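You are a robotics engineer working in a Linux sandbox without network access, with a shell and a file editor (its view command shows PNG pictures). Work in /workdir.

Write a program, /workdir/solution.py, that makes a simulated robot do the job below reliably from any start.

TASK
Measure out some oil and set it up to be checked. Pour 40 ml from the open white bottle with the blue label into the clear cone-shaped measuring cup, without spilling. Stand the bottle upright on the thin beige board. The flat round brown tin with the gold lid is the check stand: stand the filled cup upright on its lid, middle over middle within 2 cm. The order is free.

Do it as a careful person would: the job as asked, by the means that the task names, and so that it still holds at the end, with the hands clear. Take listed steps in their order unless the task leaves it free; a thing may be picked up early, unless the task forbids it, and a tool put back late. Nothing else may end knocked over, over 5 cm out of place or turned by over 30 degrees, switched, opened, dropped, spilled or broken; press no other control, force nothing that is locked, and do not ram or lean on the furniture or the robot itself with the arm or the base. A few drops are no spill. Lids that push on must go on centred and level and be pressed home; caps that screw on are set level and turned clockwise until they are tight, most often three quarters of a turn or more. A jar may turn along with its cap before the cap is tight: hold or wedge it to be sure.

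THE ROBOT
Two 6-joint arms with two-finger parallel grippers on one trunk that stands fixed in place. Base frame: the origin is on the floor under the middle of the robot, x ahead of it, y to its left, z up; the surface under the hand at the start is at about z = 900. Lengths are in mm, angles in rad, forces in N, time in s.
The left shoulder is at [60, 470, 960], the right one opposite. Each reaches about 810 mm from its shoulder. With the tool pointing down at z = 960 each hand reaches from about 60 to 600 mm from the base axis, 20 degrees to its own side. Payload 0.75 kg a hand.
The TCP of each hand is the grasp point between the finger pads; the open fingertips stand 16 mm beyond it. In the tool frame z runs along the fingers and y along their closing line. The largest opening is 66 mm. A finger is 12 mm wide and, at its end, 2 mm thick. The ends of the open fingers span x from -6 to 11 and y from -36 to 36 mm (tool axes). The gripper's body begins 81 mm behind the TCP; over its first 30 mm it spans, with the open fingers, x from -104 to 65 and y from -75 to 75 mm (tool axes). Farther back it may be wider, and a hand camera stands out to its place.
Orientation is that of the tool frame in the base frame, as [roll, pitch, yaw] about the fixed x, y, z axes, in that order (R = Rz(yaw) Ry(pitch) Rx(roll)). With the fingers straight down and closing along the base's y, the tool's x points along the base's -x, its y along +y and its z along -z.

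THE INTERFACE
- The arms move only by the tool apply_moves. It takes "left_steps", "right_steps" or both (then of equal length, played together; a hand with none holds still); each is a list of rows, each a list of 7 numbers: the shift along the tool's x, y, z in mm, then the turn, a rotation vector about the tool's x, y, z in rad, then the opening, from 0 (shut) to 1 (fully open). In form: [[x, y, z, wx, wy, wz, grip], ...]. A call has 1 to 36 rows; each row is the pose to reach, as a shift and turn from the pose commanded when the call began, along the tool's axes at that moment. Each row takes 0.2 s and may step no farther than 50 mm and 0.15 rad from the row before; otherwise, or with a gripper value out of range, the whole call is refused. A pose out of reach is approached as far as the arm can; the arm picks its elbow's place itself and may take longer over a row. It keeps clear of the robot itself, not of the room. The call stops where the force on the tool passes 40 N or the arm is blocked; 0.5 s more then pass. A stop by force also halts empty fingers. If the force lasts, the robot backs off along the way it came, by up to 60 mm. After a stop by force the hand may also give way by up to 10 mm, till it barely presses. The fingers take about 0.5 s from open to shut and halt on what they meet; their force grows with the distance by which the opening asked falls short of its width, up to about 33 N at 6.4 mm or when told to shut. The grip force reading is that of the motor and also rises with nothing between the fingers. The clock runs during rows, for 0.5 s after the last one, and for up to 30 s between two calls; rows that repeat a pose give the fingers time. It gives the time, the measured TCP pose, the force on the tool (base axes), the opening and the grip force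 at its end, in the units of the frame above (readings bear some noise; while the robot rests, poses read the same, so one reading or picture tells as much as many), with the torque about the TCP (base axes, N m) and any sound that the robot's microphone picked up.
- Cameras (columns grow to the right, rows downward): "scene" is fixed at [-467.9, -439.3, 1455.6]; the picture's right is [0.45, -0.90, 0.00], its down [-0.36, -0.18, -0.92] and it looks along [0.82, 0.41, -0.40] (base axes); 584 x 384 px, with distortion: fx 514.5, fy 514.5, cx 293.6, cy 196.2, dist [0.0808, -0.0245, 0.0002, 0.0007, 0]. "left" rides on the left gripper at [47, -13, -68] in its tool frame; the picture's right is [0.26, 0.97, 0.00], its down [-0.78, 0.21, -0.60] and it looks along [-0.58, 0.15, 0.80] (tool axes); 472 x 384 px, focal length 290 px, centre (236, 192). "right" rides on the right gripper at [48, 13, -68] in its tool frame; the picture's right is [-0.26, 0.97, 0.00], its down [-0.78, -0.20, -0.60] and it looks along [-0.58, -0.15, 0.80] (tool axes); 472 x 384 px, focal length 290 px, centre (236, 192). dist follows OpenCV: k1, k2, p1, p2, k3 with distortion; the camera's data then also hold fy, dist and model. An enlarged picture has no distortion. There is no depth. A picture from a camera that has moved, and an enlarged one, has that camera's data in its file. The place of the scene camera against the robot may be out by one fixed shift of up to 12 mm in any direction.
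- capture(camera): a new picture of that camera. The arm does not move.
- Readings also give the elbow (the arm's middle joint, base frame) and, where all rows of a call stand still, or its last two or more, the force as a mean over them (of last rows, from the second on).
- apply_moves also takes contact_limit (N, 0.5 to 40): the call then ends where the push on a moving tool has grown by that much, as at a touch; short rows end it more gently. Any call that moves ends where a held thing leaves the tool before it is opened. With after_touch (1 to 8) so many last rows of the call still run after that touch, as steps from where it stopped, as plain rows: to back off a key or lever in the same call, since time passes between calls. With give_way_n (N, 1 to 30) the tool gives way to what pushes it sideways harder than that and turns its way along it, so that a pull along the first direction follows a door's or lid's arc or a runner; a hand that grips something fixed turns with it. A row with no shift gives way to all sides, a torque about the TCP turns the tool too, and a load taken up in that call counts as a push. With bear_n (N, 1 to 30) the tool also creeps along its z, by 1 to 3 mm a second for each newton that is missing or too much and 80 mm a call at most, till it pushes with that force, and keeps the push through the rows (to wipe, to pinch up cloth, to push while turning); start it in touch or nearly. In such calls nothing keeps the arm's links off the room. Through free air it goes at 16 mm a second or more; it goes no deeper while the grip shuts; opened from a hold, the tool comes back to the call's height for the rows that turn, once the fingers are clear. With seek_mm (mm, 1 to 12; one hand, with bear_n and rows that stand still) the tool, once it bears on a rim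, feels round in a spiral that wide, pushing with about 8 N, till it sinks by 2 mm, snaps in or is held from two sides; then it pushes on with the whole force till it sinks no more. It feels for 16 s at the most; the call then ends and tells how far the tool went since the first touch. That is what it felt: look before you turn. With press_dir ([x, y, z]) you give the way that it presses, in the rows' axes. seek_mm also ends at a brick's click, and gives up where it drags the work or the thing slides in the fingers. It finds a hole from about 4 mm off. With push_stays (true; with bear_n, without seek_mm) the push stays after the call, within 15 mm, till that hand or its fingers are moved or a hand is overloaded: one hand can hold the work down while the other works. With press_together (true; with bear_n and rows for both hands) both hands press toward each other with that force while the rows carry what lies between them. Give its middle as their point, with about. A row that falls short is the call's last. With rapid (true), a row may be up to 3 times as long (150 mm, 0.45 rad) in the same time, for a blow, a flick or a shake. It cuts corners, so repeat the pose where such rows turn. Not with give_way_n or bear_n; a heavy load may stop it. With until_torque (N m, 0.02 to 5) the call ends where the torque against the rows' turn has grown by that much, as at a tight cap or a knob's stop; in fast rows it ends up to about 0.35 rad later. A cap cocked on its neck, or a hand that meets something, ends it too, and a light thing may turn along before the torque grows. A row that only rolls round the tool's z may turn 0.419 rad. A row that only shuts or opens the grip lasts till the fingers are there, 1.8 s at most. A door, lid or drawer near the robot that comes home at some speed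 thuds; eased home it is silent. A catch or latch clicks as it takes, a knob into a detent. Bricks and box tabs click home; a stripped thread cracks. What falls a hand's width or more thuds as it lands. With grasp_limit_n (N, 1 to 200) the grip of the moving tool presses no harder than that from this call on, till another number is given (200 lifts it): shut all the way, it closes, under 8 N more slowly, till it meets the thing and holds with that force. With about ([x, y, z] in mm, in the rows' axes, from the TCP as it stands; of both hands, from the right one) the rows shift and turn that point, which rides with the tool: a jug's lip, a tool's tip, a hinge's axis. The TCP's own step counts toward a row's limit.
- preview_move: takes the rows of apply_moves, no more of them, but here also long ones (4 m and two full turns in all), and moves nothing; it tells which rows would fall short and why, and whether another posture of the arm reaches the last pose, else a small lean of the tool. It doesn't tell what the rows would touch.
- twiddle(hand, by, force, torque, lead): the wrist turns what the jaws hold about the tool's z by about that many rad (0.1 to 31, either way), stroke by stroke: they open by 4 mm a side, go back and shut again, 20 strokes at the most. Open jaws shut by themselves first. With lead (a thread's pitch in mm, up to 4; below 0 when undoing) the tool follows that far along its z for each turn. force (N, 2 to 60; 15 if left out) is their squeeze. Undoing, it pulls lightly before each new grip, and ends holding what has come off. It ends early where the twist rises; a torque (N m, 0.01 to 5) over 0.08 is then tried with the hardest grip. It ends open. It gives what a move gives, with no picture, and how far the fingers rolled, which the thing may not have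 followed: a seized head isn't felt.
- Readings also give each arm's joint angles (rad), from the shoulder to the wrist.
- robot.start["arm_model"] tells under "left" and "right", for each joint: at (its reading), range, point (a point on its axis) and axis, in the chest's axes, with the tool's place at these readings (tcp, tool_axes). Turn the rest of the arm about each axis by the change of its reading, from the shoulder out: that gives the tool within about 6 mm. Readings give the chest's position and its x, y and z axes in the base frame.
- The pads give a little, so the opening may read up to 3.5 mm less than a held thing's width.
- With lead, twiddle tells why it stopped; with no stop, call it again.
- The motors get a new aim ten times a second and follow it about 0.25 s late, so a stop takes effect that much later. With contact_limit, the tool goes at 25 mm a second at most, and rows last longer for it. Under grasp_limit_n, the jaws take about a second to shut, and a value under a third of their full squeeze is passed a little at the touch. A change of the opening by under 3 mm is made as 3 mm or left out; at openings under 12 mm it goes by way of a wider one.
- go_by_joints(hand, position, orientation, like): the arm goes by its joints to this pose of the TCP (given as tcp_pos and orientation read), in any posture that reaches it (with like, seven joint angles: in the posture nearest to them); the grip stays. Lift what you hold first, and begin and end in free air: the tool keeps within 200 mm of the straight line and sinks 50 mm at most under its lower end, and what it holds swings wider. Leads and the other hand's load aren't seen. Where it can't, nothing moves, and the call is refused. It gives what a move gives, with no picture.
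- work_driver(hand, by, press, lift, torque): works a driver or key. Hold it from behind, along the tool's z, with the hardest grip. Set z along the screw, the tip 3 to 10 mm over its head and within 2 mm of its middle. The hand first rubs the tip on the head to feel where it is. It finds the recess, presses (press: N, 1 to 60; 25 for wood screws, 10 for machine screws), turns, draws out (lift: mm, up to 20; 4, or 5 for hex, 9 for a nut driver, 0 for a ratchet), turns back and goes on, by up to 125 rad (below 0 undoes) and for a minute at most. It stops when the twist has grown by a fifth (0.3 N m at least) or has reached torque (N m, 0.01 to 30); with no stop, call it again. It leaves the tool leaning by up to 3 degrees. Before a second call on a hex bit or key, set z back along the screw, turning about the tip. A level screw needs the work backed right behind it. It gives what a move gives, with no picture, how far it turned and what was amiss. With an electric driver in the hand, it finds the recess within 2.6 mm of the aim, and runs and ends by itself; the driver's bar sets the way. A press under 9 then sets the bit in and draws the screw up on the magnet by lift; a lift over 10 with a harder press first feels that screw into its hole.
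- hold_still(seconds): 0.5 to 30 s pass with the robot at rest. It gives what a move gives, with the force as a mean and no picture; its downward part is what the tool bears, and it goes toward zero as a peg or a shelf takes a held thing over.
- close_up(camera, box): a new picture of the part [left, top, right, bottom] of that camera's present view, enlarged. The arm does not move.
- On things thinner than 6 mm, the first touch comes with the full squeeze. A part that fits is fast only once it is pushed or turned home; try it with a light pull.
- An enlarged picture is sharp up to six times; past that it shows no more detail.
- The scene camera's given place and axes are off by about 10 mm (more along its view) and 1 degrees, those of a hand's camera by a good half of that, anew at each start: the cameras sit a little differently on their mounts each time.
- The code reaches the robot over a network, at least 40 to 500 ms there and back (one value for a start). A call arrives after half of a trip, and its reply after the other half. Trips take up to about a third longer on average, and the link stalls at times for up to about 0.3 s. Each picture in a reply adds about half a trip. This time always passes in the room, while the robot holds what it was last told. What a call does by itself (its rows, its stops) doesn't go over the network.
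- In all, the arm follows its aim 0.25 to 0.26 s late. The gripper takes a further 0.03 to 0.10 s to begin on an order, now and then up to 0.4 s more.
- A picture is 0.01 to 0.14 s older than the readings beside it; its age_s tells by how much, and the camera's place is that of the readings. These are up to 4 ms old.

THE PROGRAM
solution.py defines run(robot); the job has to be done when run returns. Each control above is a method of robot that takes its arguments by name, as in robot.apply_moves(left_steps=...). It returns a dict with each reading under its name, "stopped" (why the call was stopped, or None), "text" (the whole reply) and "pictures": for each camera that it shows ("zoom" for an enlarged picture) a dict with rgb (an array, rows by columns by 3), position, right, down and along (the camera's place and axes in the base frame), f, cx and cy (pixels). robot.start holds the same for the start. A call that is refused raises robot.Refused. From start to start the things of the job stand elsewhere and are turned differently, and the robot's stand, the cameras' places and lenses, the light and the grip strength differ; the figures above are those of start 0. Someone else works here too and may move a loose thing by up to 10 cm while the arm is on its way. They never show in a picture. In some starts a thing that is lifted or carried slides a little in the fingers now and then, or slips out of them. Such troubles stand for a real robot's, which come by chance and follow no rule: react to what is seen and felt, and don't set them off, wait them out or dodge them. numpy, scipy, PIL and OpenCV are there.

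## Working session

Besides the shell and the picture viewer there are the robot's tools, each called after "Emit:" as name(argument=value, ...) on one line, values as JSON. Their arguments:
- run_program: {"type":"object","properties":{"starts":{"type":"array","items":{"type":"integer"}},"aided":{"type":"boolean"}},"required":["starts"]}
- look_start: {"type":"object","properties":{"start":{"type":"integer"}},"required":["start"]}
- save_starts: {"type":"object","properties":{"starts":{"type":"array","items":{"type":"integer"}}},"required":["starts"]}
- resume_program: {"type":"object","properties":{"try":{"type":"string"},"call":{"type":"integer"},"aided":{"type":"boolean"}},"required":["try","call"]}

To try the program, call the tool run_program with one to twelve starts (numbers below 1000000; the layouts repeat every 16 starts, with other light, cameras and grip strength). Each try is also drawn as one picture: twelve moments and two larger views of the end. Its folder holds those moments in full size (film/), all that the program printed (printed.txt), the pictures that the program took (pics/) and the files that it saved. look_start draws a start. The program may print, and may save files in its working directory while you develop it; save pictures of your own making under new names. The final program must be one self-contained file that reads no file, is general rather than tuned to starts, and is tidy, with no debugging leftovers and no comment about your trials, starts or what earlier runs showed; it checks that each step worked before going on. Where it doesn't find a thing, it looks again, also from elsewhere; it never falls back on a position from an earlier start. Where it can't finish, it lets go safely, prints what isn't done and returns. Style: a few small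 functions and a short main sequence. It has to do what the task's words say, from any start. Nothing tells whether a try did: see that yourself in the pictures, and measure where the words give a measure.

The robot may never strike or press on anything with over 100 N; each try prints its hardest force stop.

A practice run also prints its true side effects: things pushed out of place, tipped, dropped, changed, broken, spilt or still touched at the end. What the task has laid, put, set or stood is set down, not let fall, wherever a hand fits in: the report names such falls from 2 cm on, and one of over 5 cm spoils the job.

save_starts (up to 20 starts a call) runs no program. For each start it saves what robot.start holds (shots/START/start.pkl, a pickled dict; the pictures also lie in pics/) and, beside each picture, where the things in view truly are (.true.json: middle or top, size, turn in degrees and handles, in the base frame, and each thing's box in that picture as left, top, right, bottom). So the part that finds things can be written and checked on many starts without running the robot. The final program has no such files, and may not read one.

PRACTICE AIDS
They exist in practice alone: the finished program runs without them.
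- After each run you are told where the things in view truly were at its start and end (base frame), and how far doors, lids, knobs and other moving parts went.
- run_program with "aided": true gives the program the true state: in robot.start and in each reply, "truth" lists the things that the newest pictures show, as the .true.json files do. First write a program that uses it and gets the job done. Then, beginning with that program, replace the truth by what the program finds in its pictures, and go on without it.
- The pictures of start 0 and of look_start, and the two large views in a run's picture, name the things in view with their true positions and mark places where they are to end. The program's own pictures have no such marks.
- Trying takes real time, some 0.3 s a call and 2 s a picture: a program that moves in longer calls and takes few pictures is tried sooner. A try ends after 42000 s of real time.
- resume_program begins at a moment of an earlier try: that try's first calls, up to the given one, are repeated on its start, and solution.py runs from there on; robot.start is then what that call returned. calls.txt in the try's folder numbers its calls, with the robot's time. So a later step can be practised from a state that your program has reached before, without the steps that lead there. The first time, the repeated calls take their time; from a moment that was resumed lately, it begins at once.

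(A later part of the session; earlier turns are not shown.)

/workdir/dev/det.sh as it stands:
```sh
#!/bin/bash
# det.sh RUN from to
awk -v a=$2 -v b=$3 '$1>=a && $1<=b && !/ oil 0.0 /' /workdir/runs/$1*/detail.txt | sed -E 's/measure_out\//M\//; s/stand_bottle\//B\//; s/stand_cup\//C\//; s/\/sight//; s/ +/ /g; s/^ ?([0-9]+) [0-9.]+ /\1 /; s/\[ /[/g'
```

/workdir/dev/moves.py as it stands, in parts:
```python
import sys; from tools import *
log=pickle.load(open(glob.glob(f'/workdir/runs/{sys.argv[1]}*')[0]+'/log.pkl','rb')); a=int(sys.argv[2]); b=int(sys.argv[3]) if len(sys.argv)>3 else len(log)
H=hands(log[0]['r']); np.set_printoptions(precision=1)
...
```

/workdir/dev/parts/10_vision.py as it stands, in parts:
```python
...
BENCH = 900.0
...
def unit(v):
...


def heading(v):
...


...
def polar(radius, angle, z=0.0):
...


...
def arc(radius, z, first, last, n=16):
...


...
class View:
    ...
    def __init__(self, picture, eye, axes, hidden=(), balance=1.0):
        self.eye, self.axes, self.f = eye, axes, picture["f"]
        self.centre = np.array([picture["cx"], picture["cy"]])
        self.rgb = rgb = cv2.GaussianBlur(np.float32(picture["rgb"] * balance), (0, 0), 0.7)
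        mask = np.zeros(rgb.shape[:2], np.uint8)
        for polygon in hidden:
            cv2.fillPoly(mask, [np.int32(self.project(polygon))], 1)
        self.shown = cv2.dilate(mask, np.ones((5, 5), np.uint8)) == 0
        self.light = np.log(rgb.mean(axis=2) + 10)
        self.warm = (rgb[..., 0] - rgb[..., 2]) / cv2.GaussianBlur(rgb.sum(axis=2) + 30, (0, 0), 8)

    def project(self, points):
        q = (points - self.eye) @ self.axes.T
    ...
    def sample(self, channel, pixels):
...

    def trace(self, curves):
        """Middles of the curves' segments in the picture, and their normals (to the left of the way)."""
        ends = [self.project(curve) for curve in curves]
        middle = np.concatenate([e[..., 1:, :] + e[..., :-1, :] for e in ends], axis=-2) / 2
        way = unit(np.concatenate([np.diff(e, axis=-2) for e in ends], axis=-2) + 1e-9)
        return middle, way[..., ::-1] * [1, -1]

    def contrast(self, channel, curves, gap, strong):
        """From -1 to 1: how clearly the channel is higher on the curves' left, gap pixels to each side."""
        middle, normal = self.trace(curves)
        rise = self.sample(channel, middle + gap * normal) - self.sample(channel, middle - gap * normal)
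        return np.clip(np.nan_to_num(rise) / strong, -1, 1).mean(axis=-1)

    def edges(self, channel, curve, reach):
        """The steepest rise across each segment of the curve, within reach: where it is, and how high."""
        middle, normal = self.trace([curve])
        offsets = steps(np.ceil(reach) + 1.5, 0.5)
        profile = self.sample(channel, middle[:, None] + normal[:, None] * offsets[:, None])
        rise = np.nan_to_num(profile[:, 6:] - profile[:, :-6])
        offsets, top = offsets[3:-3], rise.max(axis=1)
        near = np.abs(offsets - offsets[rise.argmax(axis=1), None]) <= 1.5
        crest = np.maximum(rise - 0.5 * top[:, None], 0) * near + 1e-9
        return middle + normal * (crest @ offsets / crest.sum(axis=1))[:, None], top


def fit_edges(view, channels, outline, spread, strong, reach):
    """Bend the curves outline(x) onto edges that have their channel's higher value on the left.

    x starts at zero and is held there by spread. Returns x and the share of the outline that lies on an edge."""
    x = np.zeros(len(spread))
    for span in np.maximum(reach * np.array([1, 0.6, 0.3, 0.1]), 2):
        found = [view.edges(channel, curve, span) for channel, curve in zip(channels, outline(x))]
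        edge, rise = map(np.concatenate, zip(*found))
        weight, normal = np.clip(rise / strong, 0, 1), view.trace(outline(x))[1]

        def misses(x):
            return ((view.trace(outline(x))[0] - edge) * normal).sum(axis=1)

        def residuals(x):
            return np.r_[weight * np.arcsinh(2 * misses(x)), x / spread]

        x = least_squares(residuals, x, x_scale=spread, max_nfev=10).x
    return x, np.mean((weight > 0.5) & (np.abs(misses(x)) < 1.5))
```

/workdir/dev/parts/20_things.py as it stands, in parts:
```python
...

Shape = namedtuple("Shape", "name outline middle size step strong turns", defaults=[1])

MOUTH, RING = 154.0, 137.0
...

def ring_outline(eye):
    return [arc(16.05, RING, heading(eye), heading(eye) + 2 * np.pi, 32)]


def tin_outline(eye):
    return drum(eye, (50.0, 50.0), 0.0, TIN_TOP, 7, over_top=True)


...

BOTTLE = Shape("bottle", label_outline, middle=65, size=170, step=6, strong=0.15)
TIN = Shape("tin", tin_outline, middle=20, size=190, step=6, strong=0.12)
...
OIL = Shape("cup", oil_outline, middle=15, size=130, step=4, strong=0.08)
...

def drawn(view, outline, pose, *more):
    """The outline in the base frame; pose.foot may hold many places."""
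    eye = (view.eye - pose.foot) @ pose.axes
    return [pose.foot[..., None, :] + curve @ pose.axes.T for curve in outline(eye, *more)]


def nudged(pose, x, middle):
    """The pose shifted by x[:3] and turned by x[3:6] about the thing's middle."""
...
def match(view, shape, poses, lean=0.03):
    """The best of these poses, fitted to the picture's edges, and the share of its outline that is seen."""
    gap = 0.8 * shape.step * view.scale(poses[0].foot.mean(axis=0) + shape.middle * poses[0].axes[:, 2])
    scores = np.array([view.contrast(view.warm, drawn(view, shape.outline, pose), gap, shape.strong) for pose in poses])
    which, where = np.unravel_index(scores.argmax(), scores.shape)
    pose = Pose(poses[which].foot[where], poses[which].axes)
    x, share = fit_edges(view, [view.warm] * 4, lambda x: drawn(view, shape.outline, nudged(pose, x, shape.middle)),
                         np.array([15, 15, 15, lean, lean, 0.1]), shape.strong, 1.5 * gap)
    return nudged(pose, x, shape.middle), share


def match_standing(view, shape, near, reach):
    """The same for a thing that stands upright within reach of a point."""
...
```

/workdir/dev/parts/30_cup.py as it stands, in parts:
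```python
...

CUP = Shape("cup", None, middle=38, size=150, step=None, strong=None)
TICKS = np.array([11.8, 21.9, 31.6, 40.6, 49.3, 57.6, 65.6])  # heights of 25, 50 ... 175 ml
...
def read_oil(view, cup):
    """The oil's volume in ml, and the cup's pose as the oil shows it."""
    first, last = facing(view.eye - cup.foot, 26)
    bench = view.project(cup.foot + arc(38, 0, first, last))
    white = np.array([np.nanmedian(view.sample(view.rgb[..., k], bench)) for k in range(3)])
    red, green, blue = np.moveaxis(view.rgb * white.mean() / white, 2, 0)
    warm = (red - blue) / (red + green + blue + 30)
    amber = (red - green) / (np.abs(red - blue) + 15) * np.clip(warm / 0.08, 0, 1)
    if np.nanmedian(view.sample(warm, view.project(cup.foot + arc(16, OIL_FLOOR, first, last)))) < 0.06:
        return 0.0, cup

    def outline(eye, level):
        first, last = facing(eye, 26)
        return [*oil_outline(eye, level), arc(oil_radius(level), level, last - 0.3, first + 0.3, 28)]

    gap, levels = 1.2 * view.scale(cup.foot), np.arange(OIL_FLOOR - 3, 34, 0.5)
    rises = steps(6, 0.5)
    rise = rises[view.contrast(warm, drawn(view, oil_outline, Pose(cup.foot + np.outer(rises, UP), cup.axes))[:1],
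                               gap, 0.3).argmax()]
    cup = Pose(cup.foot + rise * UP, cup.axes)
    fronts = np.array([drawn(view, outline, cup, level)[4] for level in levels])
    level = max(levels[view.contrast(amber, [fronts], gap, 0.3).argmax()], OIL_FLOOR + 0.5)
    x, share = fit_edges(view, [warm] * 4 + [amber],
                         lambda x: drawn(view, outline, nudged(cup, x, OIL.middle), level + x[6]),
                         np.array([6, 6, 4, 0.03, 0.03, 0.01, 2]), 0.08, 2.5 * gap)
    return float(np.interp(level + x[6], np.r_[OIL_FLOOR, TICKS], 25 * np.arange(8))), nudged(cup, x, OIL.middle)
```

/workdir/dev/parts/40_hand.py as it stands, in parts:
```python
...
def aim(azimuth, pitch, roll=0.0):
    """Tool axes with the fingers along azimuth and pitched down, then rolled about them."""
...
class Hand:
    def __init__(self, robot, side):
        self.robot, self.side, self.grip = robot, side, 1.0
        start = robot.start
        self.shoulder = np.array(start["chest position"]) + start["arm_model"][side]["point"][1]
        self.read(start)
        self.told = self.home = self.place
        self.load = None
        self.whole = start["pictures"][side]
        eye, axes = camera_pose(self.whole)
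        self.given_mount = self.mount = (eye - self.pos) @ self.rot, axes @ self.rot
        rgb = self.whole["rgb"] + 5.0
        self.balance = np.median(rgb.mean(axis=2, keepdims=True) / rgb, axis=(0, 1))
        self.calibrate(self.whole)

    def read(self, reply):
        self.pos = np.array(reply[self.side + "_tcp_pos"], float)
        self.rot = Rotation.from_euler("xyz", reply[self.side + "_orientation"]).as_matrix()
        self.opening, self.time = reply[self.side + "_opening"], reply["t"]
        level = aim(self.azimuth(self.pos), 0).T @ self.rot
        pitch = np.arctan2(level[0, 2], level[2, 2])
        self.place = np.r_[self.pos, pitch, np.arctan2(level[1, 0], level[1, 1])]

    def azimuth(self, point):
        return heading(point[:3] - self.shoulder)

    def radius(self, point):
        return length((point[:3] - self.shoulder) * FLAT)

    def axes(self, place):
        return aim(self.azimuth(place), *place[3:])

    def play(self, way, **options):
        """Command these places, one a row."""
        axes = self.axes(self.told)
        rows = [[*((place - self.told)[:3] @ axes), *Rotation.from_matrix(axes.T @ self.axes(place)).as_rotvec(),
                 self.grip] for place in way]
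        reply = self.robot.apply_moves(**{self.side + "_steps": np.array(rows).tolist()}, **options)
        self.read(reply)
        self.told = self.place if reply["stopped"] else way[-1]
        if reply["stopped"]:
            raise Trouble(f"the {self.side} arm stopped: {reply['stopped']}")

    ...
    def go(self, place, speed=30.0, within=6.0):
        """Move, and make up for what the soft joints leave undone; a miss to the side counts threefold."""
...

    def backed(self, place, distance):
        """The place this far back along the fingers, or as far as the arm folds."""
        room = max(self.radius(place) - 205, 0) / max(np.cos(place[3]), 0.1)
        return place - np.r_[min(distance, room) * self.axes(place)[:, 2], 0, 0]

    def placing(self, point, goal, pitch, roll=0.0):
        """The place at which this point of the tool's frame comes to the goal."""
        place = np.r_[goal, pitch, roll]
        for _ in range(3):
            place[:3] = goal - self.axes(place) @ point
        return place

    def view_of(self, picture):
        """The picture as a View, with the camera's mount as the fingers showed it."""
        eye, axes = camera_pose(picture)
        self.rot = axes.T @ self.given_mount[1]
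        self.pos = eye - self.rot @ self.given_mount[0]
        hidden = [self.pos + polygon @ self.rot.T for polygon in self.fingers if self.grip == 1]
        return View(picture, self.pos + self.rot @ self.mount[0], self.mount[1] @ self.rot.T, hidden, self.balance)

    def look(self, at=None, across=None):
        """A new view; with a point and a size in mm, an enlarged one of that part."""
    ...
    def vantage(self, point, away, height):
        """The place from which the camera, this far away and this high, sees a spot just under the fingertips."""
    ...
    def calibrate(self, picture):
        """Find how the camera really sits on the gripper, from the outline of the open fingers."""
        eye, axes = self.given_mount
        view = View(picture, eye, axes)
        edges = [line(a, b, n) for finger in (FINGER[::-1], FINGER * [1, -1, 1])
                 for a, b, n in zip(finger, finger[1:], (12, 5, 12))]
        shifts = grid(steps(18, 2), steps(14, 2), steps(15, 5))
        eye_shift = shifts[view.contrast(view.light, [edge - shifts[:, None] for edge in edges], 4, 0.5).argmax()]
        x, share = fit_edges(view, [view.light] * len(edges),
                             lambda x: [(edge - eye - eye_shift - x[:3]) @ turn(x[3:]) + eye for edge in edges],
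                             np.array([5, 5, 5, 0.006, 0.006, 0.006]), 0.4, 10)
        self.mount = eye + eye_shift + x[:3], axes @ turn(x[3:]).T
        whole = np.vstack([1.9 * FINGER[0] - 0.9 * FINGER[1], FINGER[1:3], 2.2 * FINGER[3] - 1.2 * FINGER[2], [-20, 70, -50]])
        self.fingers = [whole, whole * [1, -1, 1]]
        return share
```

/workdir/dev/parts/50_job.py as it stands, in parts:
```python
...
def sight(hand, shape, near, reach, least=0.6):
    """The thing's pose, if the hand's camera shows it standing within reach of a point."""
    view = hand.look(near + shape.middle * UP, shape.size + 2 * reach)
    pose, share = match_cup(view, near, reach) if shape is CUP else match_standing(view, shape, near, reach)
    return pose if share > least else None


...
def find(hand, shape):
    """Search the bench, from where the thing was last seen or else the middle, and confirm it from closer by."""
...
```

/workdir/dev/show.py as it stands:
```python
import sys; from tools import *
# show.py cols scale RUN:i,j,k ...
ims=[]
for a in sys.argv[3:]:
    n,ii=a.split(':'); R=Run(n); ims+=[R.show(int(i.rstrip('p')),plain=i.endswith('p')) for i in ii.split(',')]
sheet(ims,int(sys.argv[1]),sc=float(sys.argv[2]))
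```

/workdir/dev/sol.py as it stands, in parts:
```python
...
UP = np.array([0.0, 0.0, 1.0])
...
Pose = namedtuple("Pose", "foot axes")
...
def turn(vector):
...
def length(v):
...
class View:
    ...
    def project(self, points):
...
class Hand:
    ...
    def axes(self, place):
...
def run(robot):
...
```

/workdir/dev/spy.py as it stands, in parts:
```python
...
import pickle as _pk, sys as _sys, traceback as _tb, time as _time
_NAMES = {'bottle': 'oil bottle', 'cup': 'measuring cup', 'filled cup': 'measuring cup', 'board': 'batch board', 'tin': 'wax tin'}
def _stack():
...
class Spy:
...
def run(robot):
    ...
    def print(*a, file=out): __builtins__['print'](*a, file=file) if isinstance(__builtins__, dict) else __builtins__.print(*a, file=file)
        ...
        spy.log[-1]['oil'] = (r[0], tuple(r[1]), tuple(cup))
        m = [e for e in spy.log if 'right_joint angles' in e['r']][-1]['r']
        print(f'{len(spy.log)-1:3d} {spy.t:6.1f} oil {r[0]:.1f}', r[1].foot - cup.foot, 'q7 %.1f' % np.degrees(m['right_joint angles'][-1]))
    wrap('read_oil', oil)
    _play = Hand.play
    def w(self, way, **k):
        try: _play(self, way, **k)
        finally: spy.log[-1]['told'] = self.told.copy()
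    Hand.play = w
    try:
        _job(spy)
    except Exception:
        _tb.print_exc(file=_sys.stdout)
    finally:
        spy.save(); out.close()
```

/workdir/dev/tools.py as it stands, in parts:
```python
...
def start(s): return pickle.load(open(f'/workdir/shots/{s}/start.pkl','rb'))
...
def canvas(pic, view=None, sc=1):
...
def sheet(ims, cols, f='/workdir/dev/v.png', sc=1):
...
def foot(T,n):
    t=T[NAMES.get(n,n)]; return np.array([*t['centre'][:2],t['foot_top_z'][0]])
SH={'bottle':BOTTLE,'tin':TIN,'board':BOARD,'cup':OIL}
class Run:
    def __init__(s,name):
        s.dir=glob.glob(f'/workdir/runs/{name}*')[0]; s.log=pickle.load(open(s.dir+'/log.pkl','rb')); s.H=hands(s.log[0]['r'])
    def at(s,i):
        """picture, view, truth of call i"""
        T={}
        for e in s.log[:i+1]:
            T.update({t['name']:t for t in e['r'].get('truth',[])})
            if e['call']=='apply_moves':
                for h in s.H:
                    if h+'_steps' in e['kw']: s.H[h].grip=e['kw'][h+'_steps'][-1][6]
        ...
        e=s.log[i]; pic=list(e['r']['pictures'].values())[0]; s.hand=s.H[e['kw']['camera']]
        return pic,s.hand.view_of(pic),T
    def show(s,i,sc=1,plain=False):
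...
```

```bash
cd /workdir/dev; rm -f v.png; python show.py 3 1 017_start3:15,35 017_start13:12,38,41 017_start1:205; ./det.sh 017_start2 200 300;  python moves.py 017_start13 35 40 | cut -c1-150
```

```text
200 B/stand/watch bottle 0.61 [421.5 -347.9 896.1] err [9.5 5.1 -9.9] tilt 4.7
204 B/stand bottle 0.82 [421.4 -346.8 896.3] err [9.4 5.2 -9.7] tilt 5.0
205 B/stand board 0.81 [412.1 -346.3 886.6] err [8.1 9.7 -13.4] tilt 4.8
208 C/find tin 0.11 [505.7 -121.3 894. ] err [88.7 -406.3 -6. ] tilt 0.5
210 C/find tin 0.85 [427.5 306. 899.3] err [10.5 21. -0.7] tilt 2.9
212 C/find tin 0.96 [418.1 301.2 889.6] err [1.1 16.2 -10.4] tilt 5.1
214 C tin 0.91 [416.4 290.6 892.6] err [-0.6 5.6 -7.4] tilt 5.0
216 C/take/find cup 1.00 [321. 20.2 873.9] err [25. 0.2 -26.1] tilt 1.7
218 C/take/find cup 0.78 [311.6 23.8 880.3] err [15.6 3.8 -19.7] tilt 1.7
220 C/take cup 0.55 [301.2 19.7 885.8] err [5.2 -0.3 -14.2] tilt 0.9
223 C/take cup 0.55 [299.2 19.4 890.3] err [3.2 -0.6 -9.7] tilt 1.6
225 C/take cup 0.68 [301.3 17.4 891.3] err [2.3 -1.6 -8.7] tilt 2.6
232 C/take/check_hold cup 0.55 [304.4 18.8 935.9] err [-0.6 -0.2 -3.1] tilt 5.6
237 C/stand tin 0.76 [436.3 271.2 879.9] err [19.3 -13.8 -20.1] tilt 4.1
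238 C/stand/watch cup 0.42 [433.9 279.3 947.2] err [14.9 -13.7 -12.8] tilt 1.3
240 C/stand tin 0.72 [435.6 270.3 880.5] err [18.6 -14.7 -19.5] tilt 4.3
241 C/stand/watch cup 0.47 [436. 269.3 949.6] err [13. -15.7 -10.4] tilt 1.0
271 C/stand/watch cup 0.65 [463.1 302.2 889.2] err [35.1 18.2 -37.8] tilt 1.5
275 C/stand cup 0.62 [454.7 286.6 898.4] err [27.7 4.6 -29.6] tilt 2.1
276 C/stand tin 0.63 [435. 270.9 880.7] err [18. -14.1 -19.3] tilt 4.0
276 Trouble: the cup stands off the middle of the tin.
285 C/find tin 0.98 [422.2 308.1 893.9] err [5.2 23.1 -6.1] tilt 2.3
287 C/find tin 0.87 [419.5 300.7 890.4] err [2.5 15.7 -9.6] tilt 4.6
289 C tin 0.83 [416. 289.9 893. ] err [-1. 4.9 -7. ] tilt 4.1
291 C/take/find cup 0.70 [458.3 289.9 891.8] err [31.3 7.9 -36.2] tilt 2.9
293 C/take/find cup 0.57 [431.3 293. 915.1] err [4.3 11. -12.9] tilt 2.8
295 C/take/find cup 0.42 [417.9 298.4 913.4] err [-9.1 16.4 -14.6] tilt 1.2
297 C/take/find cup 0.82 [472.9 290.5 896.1] err [45.9 8.5 -31.9] tilt 3.1
299 C/take/find cup 0.50 [434.2 291.4 912.5] err [7.2 9.4 -15.5] tilt 4.0
35 52.7 measure_out/take/go r 8 [-14.6  -2.6  90.9] -> [ 211.1 -293.6 1015.4] [11.  -0.1] lag [ 0.6 -1.3  4.4] op 66.0 0.1 F [-4.9 -6.4  7.5]  
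36 measure_out/take/sight close_up
37 54.4 measure_out/take/go r 3 [  3.4 -21.8  37.1] -> [ 249.  -281.5  998.4] [12.  0.] lag [-1.2 -2.4 -1.7] op 66.0 0.0 F [-8.9 -6.5  0.7]  
38 measure_out/take/sight close_up
39 56.2 measure_out/take/go r 4 [-8.8 -8.3 35.3] -> [ 279.2 -260.4 1000.7] [11.5 -0.1] lag [-2.6 -1.2 -0.6] op 66.0 0.0 F [-8.6 -6.3  3. ]  
40 57.1 measure_out/take/go r 1 [ 1.1 -1.8  0.4] -> [ 281.4 -261.4 1000.5] [11.5  0. ] lag [-1.7 -1.   0.4] op 66.0 0.0 F [-5.  -7.5  4. ]  Traceback (most recent call last):
  File "/workdir/dev/show.py", line 5, in <module>
    n,ii=a.split(':'); R=Run(n); ims+=[R.show(int(i.rstrip('p')),plain=i.endswith('p')) for i in ii.split(',')]
                                       ~~~~~~^^^^^^^^^^^^^^^^^^^^^^^^^^^^^^^^^^^^^^^^^^
  File "/workdir/dev/tools.py", line 61, in show
    pic,v,T=s.at(i); im=canvas(pic,None,sc); e=s.log[i]
            ~~~~^^^
  File "/workdir/dev/tools.py", line 58, in at
    e=s.log[i]; pic=list(e['r']['pictures'].values())[0]; s.hand=s.H[e['kw']['camera']]
      ~~~~~^^^
IndexError: list index out of range
```

View /workdir/dev/v.png

```text
The path /workdir/dev/v.png does not exist. Please provide a valid path.
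```

```bash
cd /workdir/dev; sed -i "s#glob.glob(f'/workdir/runs/{name}\*')\[0\]#(glob.glob(f'/workdir/runs/{name}') or glob.glob(f'/workdir/runs/{name}*'))[0]#" tools.py; sed -i "s#glob.glob(f'/workdir/runs/{sys.argv\[1\]}\*')\[0\]#(glob.glob(f'/workdir/runs/{sys.argv[1]}') or glob.glob(f'/workdir/runs/{sys.argv[1]}*'))[0]#" moves.py; sed -i 's#runs/$1\*/detail#runs/$1/detail#' det.sh; python show.py 3 1 017_start3:15,35 017_start13:12,38,41 017_start1:205
```

```text
(no output)
```

View /workdir/dev/v.png

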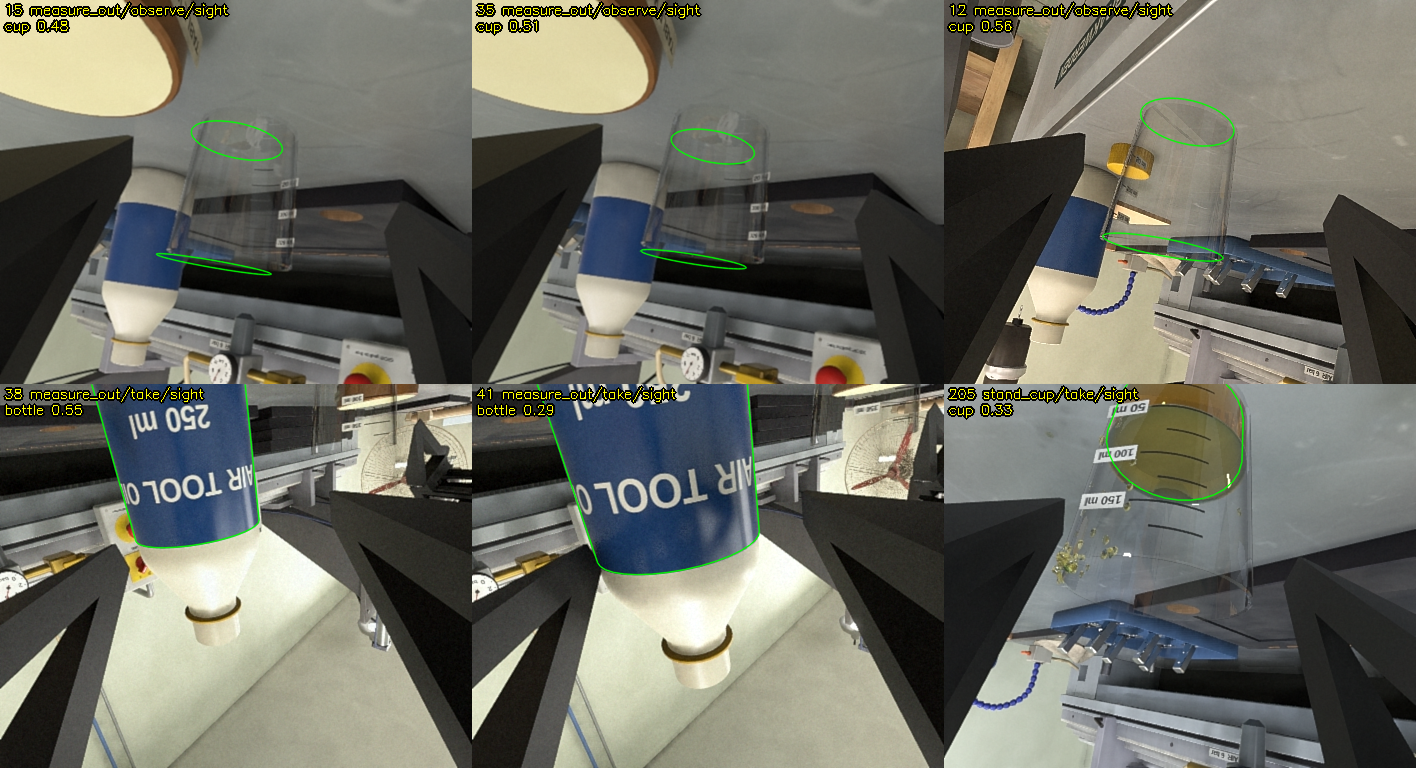

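```bash
cd /workdir/dev
rm -f v.png; python - <<'E'
from tools import *
ims=[]
for n,ii in (('017_start3',(12,15)),('017_start13',(10,12))):
    R=Run(n)
    for i in ii:
        pic,v,T=R.at(i); c=v.project(R.log[i]['fits'][0][1][0]+38*UP).astype(int); 
        x0,y0=np.clip(c-[95,110],0,None); a=canvas(pic)[y0:y0+220,x0:x0+190]
        L=v.light; d=np.clip((L-cv2.GaussianBlur(L,(0,0),10))*900+128,0,255).astype(np.uint8)[y0:y0+220,x0:x0+190]
        ims+=[cv2.resize(x,None,fx=1.9,fy=1.9,interpolation=cv2.INTER_CUBIC) for x in (a,cv2.cvtColor(d,cv2.COLOR_GRAY2BGR))]
sheet(ims,4)
E
```

```text
(no output)
```

View /workdir/dev/v.png

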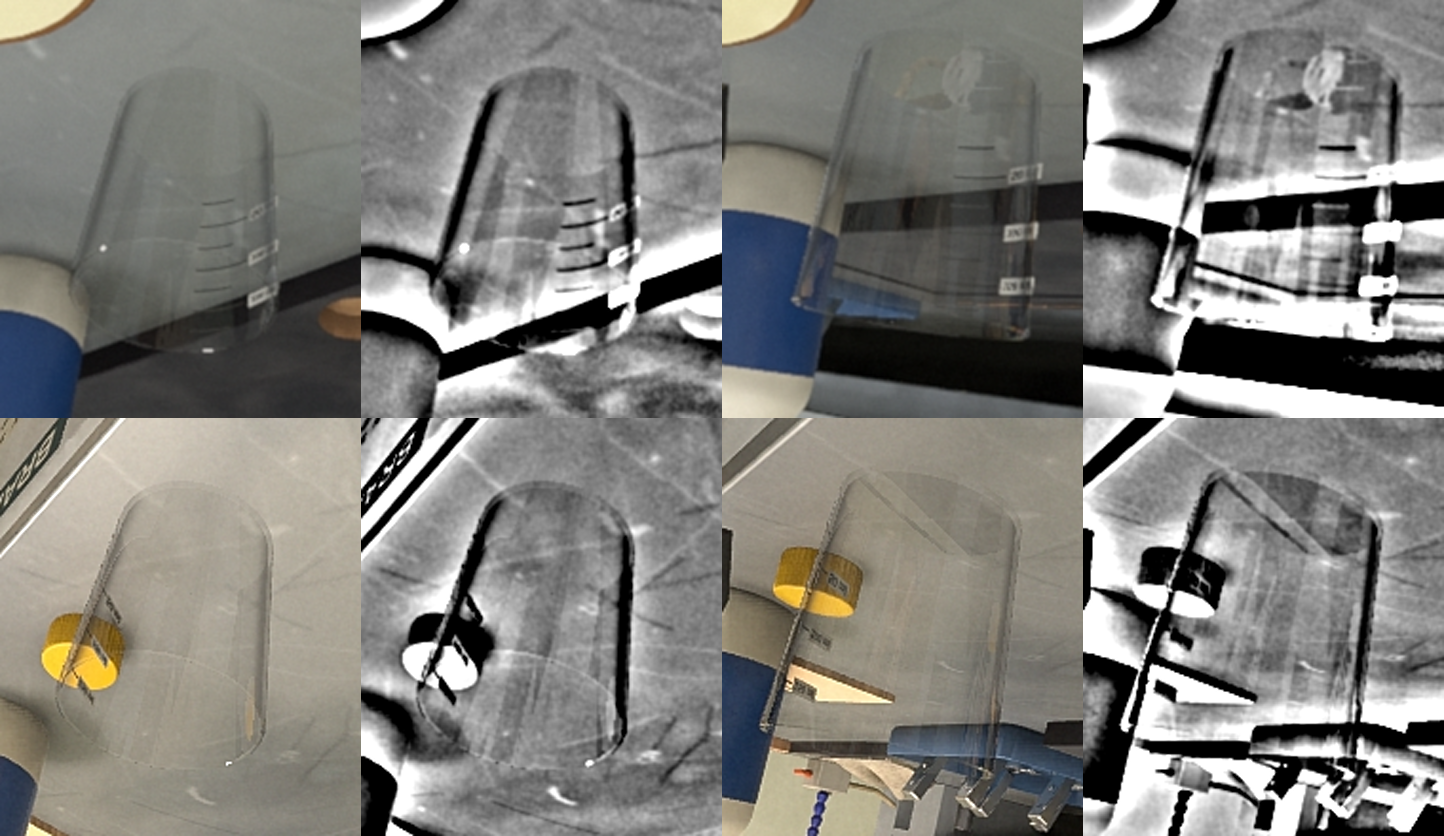

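```bash
cd /workdir/dev; cat > t.py <<'E'
from tools import *
np.set_printoptions(precision=1)
for n in ('016','017_start1','017_start2','017_start3','017_start13'):
    R=Run(n); D={'left':[],'right':[]}
    for i,e in enumerate(R.log):
        for name,pose,share in e.get('fits',[]):
            if name=='cup' or share<.5 or 'watch' in e['tag'] or 'check' in e['tag']: continue
            pic,v,T=R.at(i); h=R.hand; p=Pose(*pose); m=SH[name].middle
            tr=foot(T,name)+m*UP; 
            if length(p.foot+m*p.axes[:,2]-tr)>60: continue
            D[h.side].append((i,name,h.pos.copy(),h.rot.copy(),p.foot+m*p.axes[:,2],p.axes[:,2],tr))
    for side,d in D.items():
        if len(d)<5: continue
        def res(x,d=d):
            out=[]
            for i,name,pos,rot,c,ax,tr in d:
                E=rot@turn(x[:3])@rot.T
                out.append(np.r_[pos+x[3:]+E@(c-pos)-tr,np.degrees(E@ax)[:2]])
            return np.array(out)
        x=least_squares(lambda x:(res(x)*[1,1,1,2,2]).ravel(),np.zeros(6),x_scale=[.01]*3+[3]*3).x
        print(n,side,len(d),'e',np.degrees(x[:3]),'t',x[3:],'rms before',res(0*x).__pow__(2).mean(0)**.5,'after',(res(x)**2).mean(0)**.5)
        if n in('017_start2',) :
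            for q,a,b in zip(d,res(0*x),res(x)): print('   ',q[0],q[1],q[2],a,b)
E
python t.py
```

```text
016 left 6 e [ 0.  -1.6  1.5] t [ 3.  -1.4  2.9] rms before [ 4.3  8.4 10.6  1.4  1.2] after [1.6 1.9 2.  0.5 0.9]
016 right 18 e [ 0.  -1.1 -1.9] t [-3.   0.4  0.6] rms before [4.1 3.9 4.9 1.4 0.8] after [1.8 1.9 2.3 0.3 0.4]
017_start1 left 10 e [ 1.8 -2.1  3.7] t [-3.5 -3.4  6.2] rms before [14.3 17.6 15.5  1.8  1.6] after [1.6 1.  1.4 0.4 0.3]
017_start1 right 9 e [8.  0.3 0.7] t [-11.5  18.7  -1.7] rms before [16.1 20.3  3.7  3.8  4.7] after [11.1 14.6  2.7  1.9  2.2]
017_start2 left 17 e [ 3.  -0.7 -2.4] t [ 1.6 -2.8  6.5] rms before [ 5.5 13.5  9.3  2.4  3.6] after [2.7 4.9 2.6 1.2 1.7]
    159 board [ 268.1  -49.2 1140.2] [  9.4   9.  -14.4  -3.6  -3.4] [-3.4 -3.  -4.8 -0.3 -1.3]
    163 board [ 267.9  -49.6 1140.8] [  8.5   5.8 -11.1  -2.9   1.5] [-4.2 -6.1 -1.3  0.4  3.6]
    167 board [ 267.6  -49.9 1140.7] [  9.8   7.6 -15.3  -3.6  -3.3] [-3.1 -4.5 -5.7 -0.3 -1.2]
    204 bottle [ 266.7  -51.4 1139.3] [  5.1   1.6 -10.   -3.8  -3.2] [-3.3 -7.6 -0.8 -0.5 -1.1]
    205 board [ 266.7  -51.4 1139.3] [  8.1   9.7 -13.4  -3.1  -3.6] [-4.6 -2.2 -3.9  0.1 -1.5]
    210 tin [ 227.   339.5 1162.2] [10.2 20.  -0.7 -0.7 -2.8] [5.3 6.3 2.4 1.  0.5]
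    212 tin [ 271.6  378.  1090.5] [  1.3  14.4 -10.5   0.5  -5.1] [ 1.6  2.4 -0.7  1.4 -1.4]
    214 tin [ 349.   337.2 1006.2] [-0.6  3.8 -7.4  0.1 -5. ] [ 0.2 -4.   1.3  1.  -1.3]
    285 tin [ 239.3  373.8 1170.9] [ 4.5 22.7 -6.1 -2.1 -1. ] [ 2.4  6.8  1.5 -1.   2.6]
    287 tin [ 265.3  376.  1090.3] [ 2.5 14.1 -9.6 -0.1 -4.6] [ 2.6  2.3 -0.3  0.9 -0.9]
    289 tin [ 350.7  336.7 1000.4] [-1.   3.4 -7.1  0.1 -4.1] [-0.1 -4.   1.6  1.1 -0.4]
    373 tin [ 235.7  376.7 1165.4] [ 4.4 22.4 -5.4 -2.7 -1. ] [ 2.4  6.8  2.4 -1.6  2.5]
    375 tin [ 261.7  376.3 1091.5] [ 2.  14.4 -9.2  0.  -4.5] [ 2.   2.6  0.1  1.  -0.8]
    377 tin [ 345.3  337.7 1005.5] [-0.5  4.3 -7.2 -0.2 -4.4] [ 0.3 -3.4  1.4  0.7 -0.7]
    401 tin [ 228.8  385.4 1158.8] [ 1.7 22.1 -4.7 -2.2 -1.2] [ 0.6  7.8  3.8 -1.2  2.3]
    403 tin [ 259.4  378.8 1096.4] [ 1.  15.2 -7.4 -4.4 -2.3] [ 0.8  3.2  1.9 -3.5  1.3]
    405 tin [ 345.   335.3 1004.4] [-0.4  4.  -7.3  0.1 -4.8] [ 0.4 -3.7  1.2  1.1 -1.1]
017_start2 right 12 e [-5.3 -2.3 -1.8] t [  7.8 -10.    6.7] rms before [14.5 16.2 16.   1.6  3.5] after [5.5 4.7 2.6 1.1 0.6]
    8 board [ 236.6 -432.8 1146.5] [ -4.7 -26.1 -13.3   1.7   3.7] [ 4.7 -4.9  2.5  0.4 -1.2]
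    10 board [ 233.8 -423.8 1086. ] [ -1.8 -21.8 -14.1   1.4   3.7] [ 6.3 -5.2  0.9  0.1 -0.9]
    20 bottle [ 265.6 -188.2 1154.7] [ 16.1 -17.5  -6.2  -1.5   3.5] [12.4 -4.2  1.   0.4 -0.7]
    22 bottle [ 280.9 -252.1 1086.1] [  7.9 -14.   -9.8  -1.2   3.8] [ 4.1 -6.7  5.1 -0.1 -0.8]
    26 bottle [ 330.7 -154.8  983.1] [-11.1  15.2  -6.9  -0.4   1.9] [-8.3 10.   2.6 -2.5  0.5]
    28 bottle [ 356.1 -124.7  986.2] [-9.2 14.  -5.9 -0.5  2.4] [-3.   6.8  2.2 -2.8  1.1]
    237 tin [ 293.5   30.8 1131.1] [ 18.6 -12.5 -20.1  -1.9   3.6] [-1.6  1.1 -2.7  0.2  0. ]
    240 tin [ 293.4   30.9 1130.6] [ 18.  -13.4 -19.6  -1.8   3.8] [-2.1  0.1 -2.2  0.2  0.3]
    276 tin [ 293.2   32.3 1124.3] [ 17.4 -12.9 -19.3  -1.8   3.6] [-2.5  0.2 -2.2  0.3  0. ]
    320 tin [ 290.8   15.4 1143.9] [ 18.8 -13.1 -21.   -1.8   3.6] [-2.8  1.6 -2.5  0.   0.1]
    324 tin [ 290.6   15.7 1142.3] [ 17.7 -14.3 -20.5  -1.7   4.1] [-3.8  0.2 -2.1  0.2  0.5]
    364 tin [ 290.2   17.2 1138.5] [ 18.  -13.  -21.1  -1.9   3.4] [-3.5  1.  -2.6 -0.  -0.1]
017_start3 right 8 e [ 0.9 -1.5  1. ] t [ 4.7 -2.3  1.2] rms before [12.1  3.5  3.6  1.7  0.3] after [0.6 0.8 0.9 0.5 0.1]
017_start13 right 16 e [ 7.1  0.8 -0. ] t [-0.   8.5 -3.7] rms before [14.  19.3  5.4  2.7  5.2] after [5.3 6.9 2.4 1.4 1.8]
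```

```bash
cd /workdir/dev
cat > low.py <<'E'
import sys; from tools import *
for n in sys.argv[1:]:
    R=Run(n); rows=[]; 
    for i,e in enumerate(R.log):
        if e['call']=='apply_moves':
            s='left' if 'left_steps' in e['kw'] else 'right'; z=e['r'][s+'_tcp_pos'][2]
            if 'lower' in e['tag']:
                nx=R.log[i+1]['r'].get('truth',[]); nm='oil bottle' if s=='right' else 'measuring cup'
                f=[t['foot_top_z'][0] for t in nx if t['name']==nm]
                rows.append('%.1f'%(last[s]-z)+(':%d'%(f[0]-900) if f else '')+'/%d'%e['r'][s+'_wrist_force'][2])
            elif rows: print(n,i,s,' '.join(rows)); rows=[]
            last={k:e['r'][k+'_tcp_pos'][2] for k in ('left','right')}
E
python low.py 017_start1 017_start2; python moves.py 017_start2 383 387 | cut -c1-160
```

```text
017_start1 184 right -0.8:24/4 0.4:24/9 4.3:19/10 4.6:14/11 3.8:11/11 4.1:7/11 2.9:4/11 0.3:4/15 0.3:4/19 0.4:4/22 0.2:5/26 0.0:4/-1
017_start1 284 left 0.3:61/1 1.7:60/4 2.8:57/4 1.1:55/4 0.3:55/5 4.0:50/5 3.8:47/6 3.7:43/6 4.1:39/5 4.3:35/6 3.7:31/6 3.5:28/7 0.6:28/8 0.3:28/12 1.4:28/15 1.9:28/15 1.6:28/2
017_start2 201 right 0.6:36/4 1.1:35/8 3.2:32/7 4.0:28/8 3.9:24/8 4.0:20/8 3.9:16/7 4.3:12/9 3.0:8/9 3.1:5/9 0.2:6/11 0.4:6/15 -0.1:6/18 -0.1:6/21 0.4:6/2
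017_start2 272 left 0.8:59/3 1.4:58/6 3.4:54/7 4.0:50/7 4.4:46/7 3.7:42/6 3.5:38/7 4.7:34/7 3.7:30/7 3.7:27/7 -0.1:27/11 0.2:27/14 0.4:27/16 0.4:27/19 0.5:27/4
017_start2 360 left 0.6:61/2 0.5:61/5 4.5:56/6 4.2:52/6 3.8:48/8 3.9:44/8 3.7:41/6 4.3:36/7 3.7:33/6 3.4:29/7 2.8:27/9 0.0:27/11 0.4:27/15 0.7:27/18 1.5:27/19 1.9:27/21 0.3:27/5
383 stand_cup/take/sight close_up
384 312.4 stand_cup/take/go l 3 [ -0.7 -10.3  28.5] -> [ 406.1  303.2 1009.3] [53.2 -0.5] lag [-0.6  1.6  9.2] op 66.0 0.0 F [-0.8  2.7 11.6]  
385 stand_cup/take/sight close_up
386 313.9 stand_cup/take/go l 3 [ 0.3 -3.4 34.9] -> [ 424.   288.3 1007.3] [50.4 -1.5] lag [ 0.9 -1.5 35.8] op 66.0 0.0 F [-20.2  12.6  27.1]  
387 315.0 stand_cup/take/go l 3 [17.2  2.1 20.5] -> [ 425.2  285.6 1006.7] [50.4 -1.8] lag [0. 0. 0.] op 66.0 0.1 F [ 1.4 -2.1 -1.3] stopped in row 3 (left hand
```

```bash
cd /workdir; python - <<'E'
p='dev/parts/10_vision.py'; s=open(p).read()
s=s.replace('''cv2.GaussianBlur(rgb.sum(axis=2) + 30, (0, 0), 8)
''','''cv2.GaussianBlur(rgb.sum(axis=2) + 30, (0, 0), 8)
        self.yellow = np.log((rgb[..., 1] + 25) / (rgb[..., 2] + 25))
''')
s=s.replace("def fit_edges(view, channels, outline, spread, strong, reach):","def fit_edges(view, channels, outline, spread, strong, reach, close=1.5):")
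s=s.replace("(np.abs(misses(x)) < 1.5))","(np.abs(misses(x)) < close))")
open(p,'w').write(s)

p='dev/parts/20_things.py'; s=open(p).read()
s=s.replace('''Shape = namedtuple("Shape", "name outline middle size step strong turns", defaults=[1])''','''Shape = namedtuple("Shape", "name outline channels middle size step strong turns", defaults=[1])''')
a=s.index("def ring_outline"); b=s.index("def tin_outline")
s=s[:a]+'''def neck_outline(eye):
    """The yellow ring under the neck, and the dark opening."""
    front = heading(eye)
    return [arc(16.05, RING, front, front + 2 * np.pi, 32), arc(11.6, MOUTH, front + 2 * np.pi, front, 32)]


'''+s[b:]
a=s.index("BOTTLE = Shape"); b=s.index("def drawn")
s=s[:a]+'''BOTTLE = Shape("bottle", label_outline, ["warm"] * 4, middle=65, size=170, step=6, strong=0.15)
NECK = Shape("neck", neck_outline, ["yellow", "light"], middle=MOUTH, size=100, step=2, strong=0.2)
TIN = Shape("tin", tin_outline, ["warm"] * 4, middle=20, size=190, step=6, strong=0.12)
BOARD = Shape("board", board_outline, ["warm"] * 4, middle=0, size=230, step=7, strong=0.06, turns=18)
OIL = Shape("cup", oil_outline, ["yellow"] * 4, middle=15, size=130, step=4, strong=0.2)


def along(pose, height):
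    return pose.foot + height * pose.axes[:, 2]


'''+s[b:]
a=s.index("    gap = 0.8 * shape.step"); b=s.index("    return nudged(pose, x, shape.middle), share")
s=s[:a]+'''    channels = [getattr(view, name) for name in shape.channels]
    scale = view.scale(along(poses[0], shape.middle).mean(axis=0))
    gap = 0.8 * shape.step * scale
    scores = np.array([view.contrast(channels, drawn(view, shape.outline, pose), gap, shape.strong) for pose in poses])
    which, where = np.unravel_index(scores.argmax(), scores.shape)
    pose = Pose(poses[which].foot[where], poses[which].axes)
    x, share = fit_edges(view, channels, lambda x: drawn(view, shape.outline, nudged(pose, x, shape.middle)),
                         np.array([15, 15, 15, lean, lean, 0.1]), shape.strong, 1.5 * gap, max(1.5, 0.9 * scale))
'''+s[b:]
open(p,'w').write(s)

p='dev/parts/10_vision.py'; s=open(p).read()
a=s.index("    def trace(self"); b=s.index("    def edges(self")
s=s[:a]+'''    def trace(self, curves):
        """Middles of the curves' segments in the picture, and their normals (to the left of the way)."""
        ends = [self.project(curve) for curve in curves]
        middle = np.concatenate([e[..., 1:, :] + e[..., :-1, :] for e in ends], axis=-2) / 2
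        way = unit(np.concatenate([np.diff(e, axis=-2) for e in ends], axis=-2) + 1e-9)
        return middle, way[..., ::-1] * [1, -1]

    def contrast(self, channels, curves, gap, strong):
        """From -1 to 1: how clearly each curve's channel is higher on its left, gap pixels to each side."""
        rises = []
        for channel, curve in zip(channels, curves):
            middle, normal = self.trace([curve])
            rises.append(self.sample(channel, middle + gap * normal) - self.sample(channel, middle - gap * normal))
        return np.clip(np.nan_to_num(np.concatenate(rises, axis=-1)) / strong, -1, 1).mean(axis=-1)

'''+s[b:]
open(p,'w').write(s)

p='dev/parts/30_cup.py'; s=open(p).read()
s=s.replace('Shape("cup", None, middle','Shape("cup", None, None, middle')
s=s.replace("view.contrast(warm, drawn(view, oil_outline, Pose(cup.foot + np.outer(rises, UP), cup.axes))[:1],","view.contrast([warm], drawn(view, oil_outline, Pose(cup.foot + np.outer(rises, UP), cup.axes)),")
s=s.replace("view.contrast(amber, [fronts]","view.contrast([amber], [fronts]")
open(p,'w').write(s)

p='dev/parts/40_hand.py'; s=open(p).read()
s=s.replace("view.contrast(view.light, [edge","view.contrast([view.light] * 6, [edge").replace("[view.light] * len(edges)","[view.light] * 6")
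s=s.replace("self.robot, self.side, self.grip = robot, side, 1.0","self.robot, self.side, self.grip, self.skew = robot, side, 1.0, np.eye(3)")
a=s.index("    def read(self"); b=s.index("    def azimuth")
s=s[:a]+'''    def read(self, reply):
        self.pos = np.array(reply[self.side + "_tcp_pos"], float)
        self.read_rot = Rotation.from_euler("xyz", reply[self.side + "_orientation"]).as_matrix()
        self.opening = reply[self.side + "_opening"]

    @property
    def rot(self):
        """The tool's axes: as read, put right by what the camera has seen of upright things."""
        return self.read_rot @ self.skew

    @property
    def place(self):
        return self.place_with(self.rot)

    def place_with(self, rot):
        level = aim(self.azimuth(self.pos), 0).T @ rot
        return np.r_[self.pos, np.arctan2(level[0, 2], level[2, 2]), np.arctan2(level[1, 0], level[1, 1])]

    def level(self, pose):
        """Take a thing that has been seen standing as the vertical. Returns its pose, put right."""
        right = np.cross(pose.axes[:, 2], UP)
        self.skew = self.skew @ turn(right @ self.rot)
        return Pose(self.pos + turn(right) @ (pose.foot - self.pos), turn(right) @ pose.axes)

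'''+s[b:]
s=s.replace('self.told = self.place if reply["stopped"] else way[-1]','self.told = self.place_with(self.read_rot) if reply["stopped"] else way[-1]')
s=s.replace('''        self.rot = axes.T @ self.given_mount[1]
        self.pos = eye - self.rot @ self.given_mount[0]
''','''        self.read_rot = axes.T @ self.given_mount[1]
        self.pos = eye - self.read_rot @ self.given_mount[0]
''')
a=s.index("    def backed"); b=s.index("    def placing")
s=s[:a]+'''    def backed(self, place, distance):
        """The place this far back on a gentle slope, or as far as the arm folds."""
        distance = np.clip(self.radius(place) - 205, 0, distance)
        return place + np.r_[polar(-distance, self.azimuth(place), distance / 4), 0, 0]

'''+s[b:]
open(p,'w').write(s)

p='dev/parts/50_job.py'; s=open(p).read()
s=s.replace("    return pose if share > least else None\n","    if share > least:\n        return pose if shape is OIL or share < 0.5 else hand.level(pose)\n")
open(p,'w').write(s)
E
cat > dev/e10.py <<'E'


def run(robot):
    left = Hand(robot, "left")
    T = {t['name']: t for t in robot.start['truth']}
    find(left, TIN)
    spot = np.array([400, 0, BENCH])
    left.go(left.vantage(spot, 290, 300), speed=45, within=60)
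    left.look(spot + 38 * UP, 450)
    cup = robot.foot('cup')
    left.go(left.vantage(cup, 240, 230), within=40)
    left.look(cup + 38 * UP, 240)
    left.look(cup + 38 * UP, 150)
E
python - <<'E'
p='/workdir/dev/spy.py'; s=open(p).read()
s=s.replace("    Hand.play = w\n","""    Hand.play = w
    _view = Hand.view_of
    def w(self, picture):
        spy.log[-1]['skew'] = self.skew.copy(); return _view(self, picture)
    Hand.view_of = w
""").replace("'filled cup': 'measuring cup', ","'neck': 'oil bottle', ")
open(p,'w').write(s)
p='/workdir/dev/tools.py'; s=open(p).read()
s=s.replace("        return pic,s.hand.view_of(pic),T","        s.hand.skew=e.get('skew',np.eye(3))\n        return pic,s.hand.view_of(pic),T").replace("'cup':OIL}","'cup':OIL,'neck':NECK}")
open(p,'w').write(s)
E
dev/build.sh dev/e10.py dev/spy.py; cd dev; python - <<'E'
from tools import *
R=Run('016'); pic,v,T=R.at(205); print(match_standing(v,TIN,np.array([400,200,900.]),150))
E
```

```text
(Pose(foot=array([346.57, 175.85, 890.91]), axes=array([[ 1.  ,  0.  ,  0.01],
       [ 0.  ,  1.  , -0.01],
       [-0.01,  0.01,  1.  ]])), np.float64(0.6304347826086957))
```

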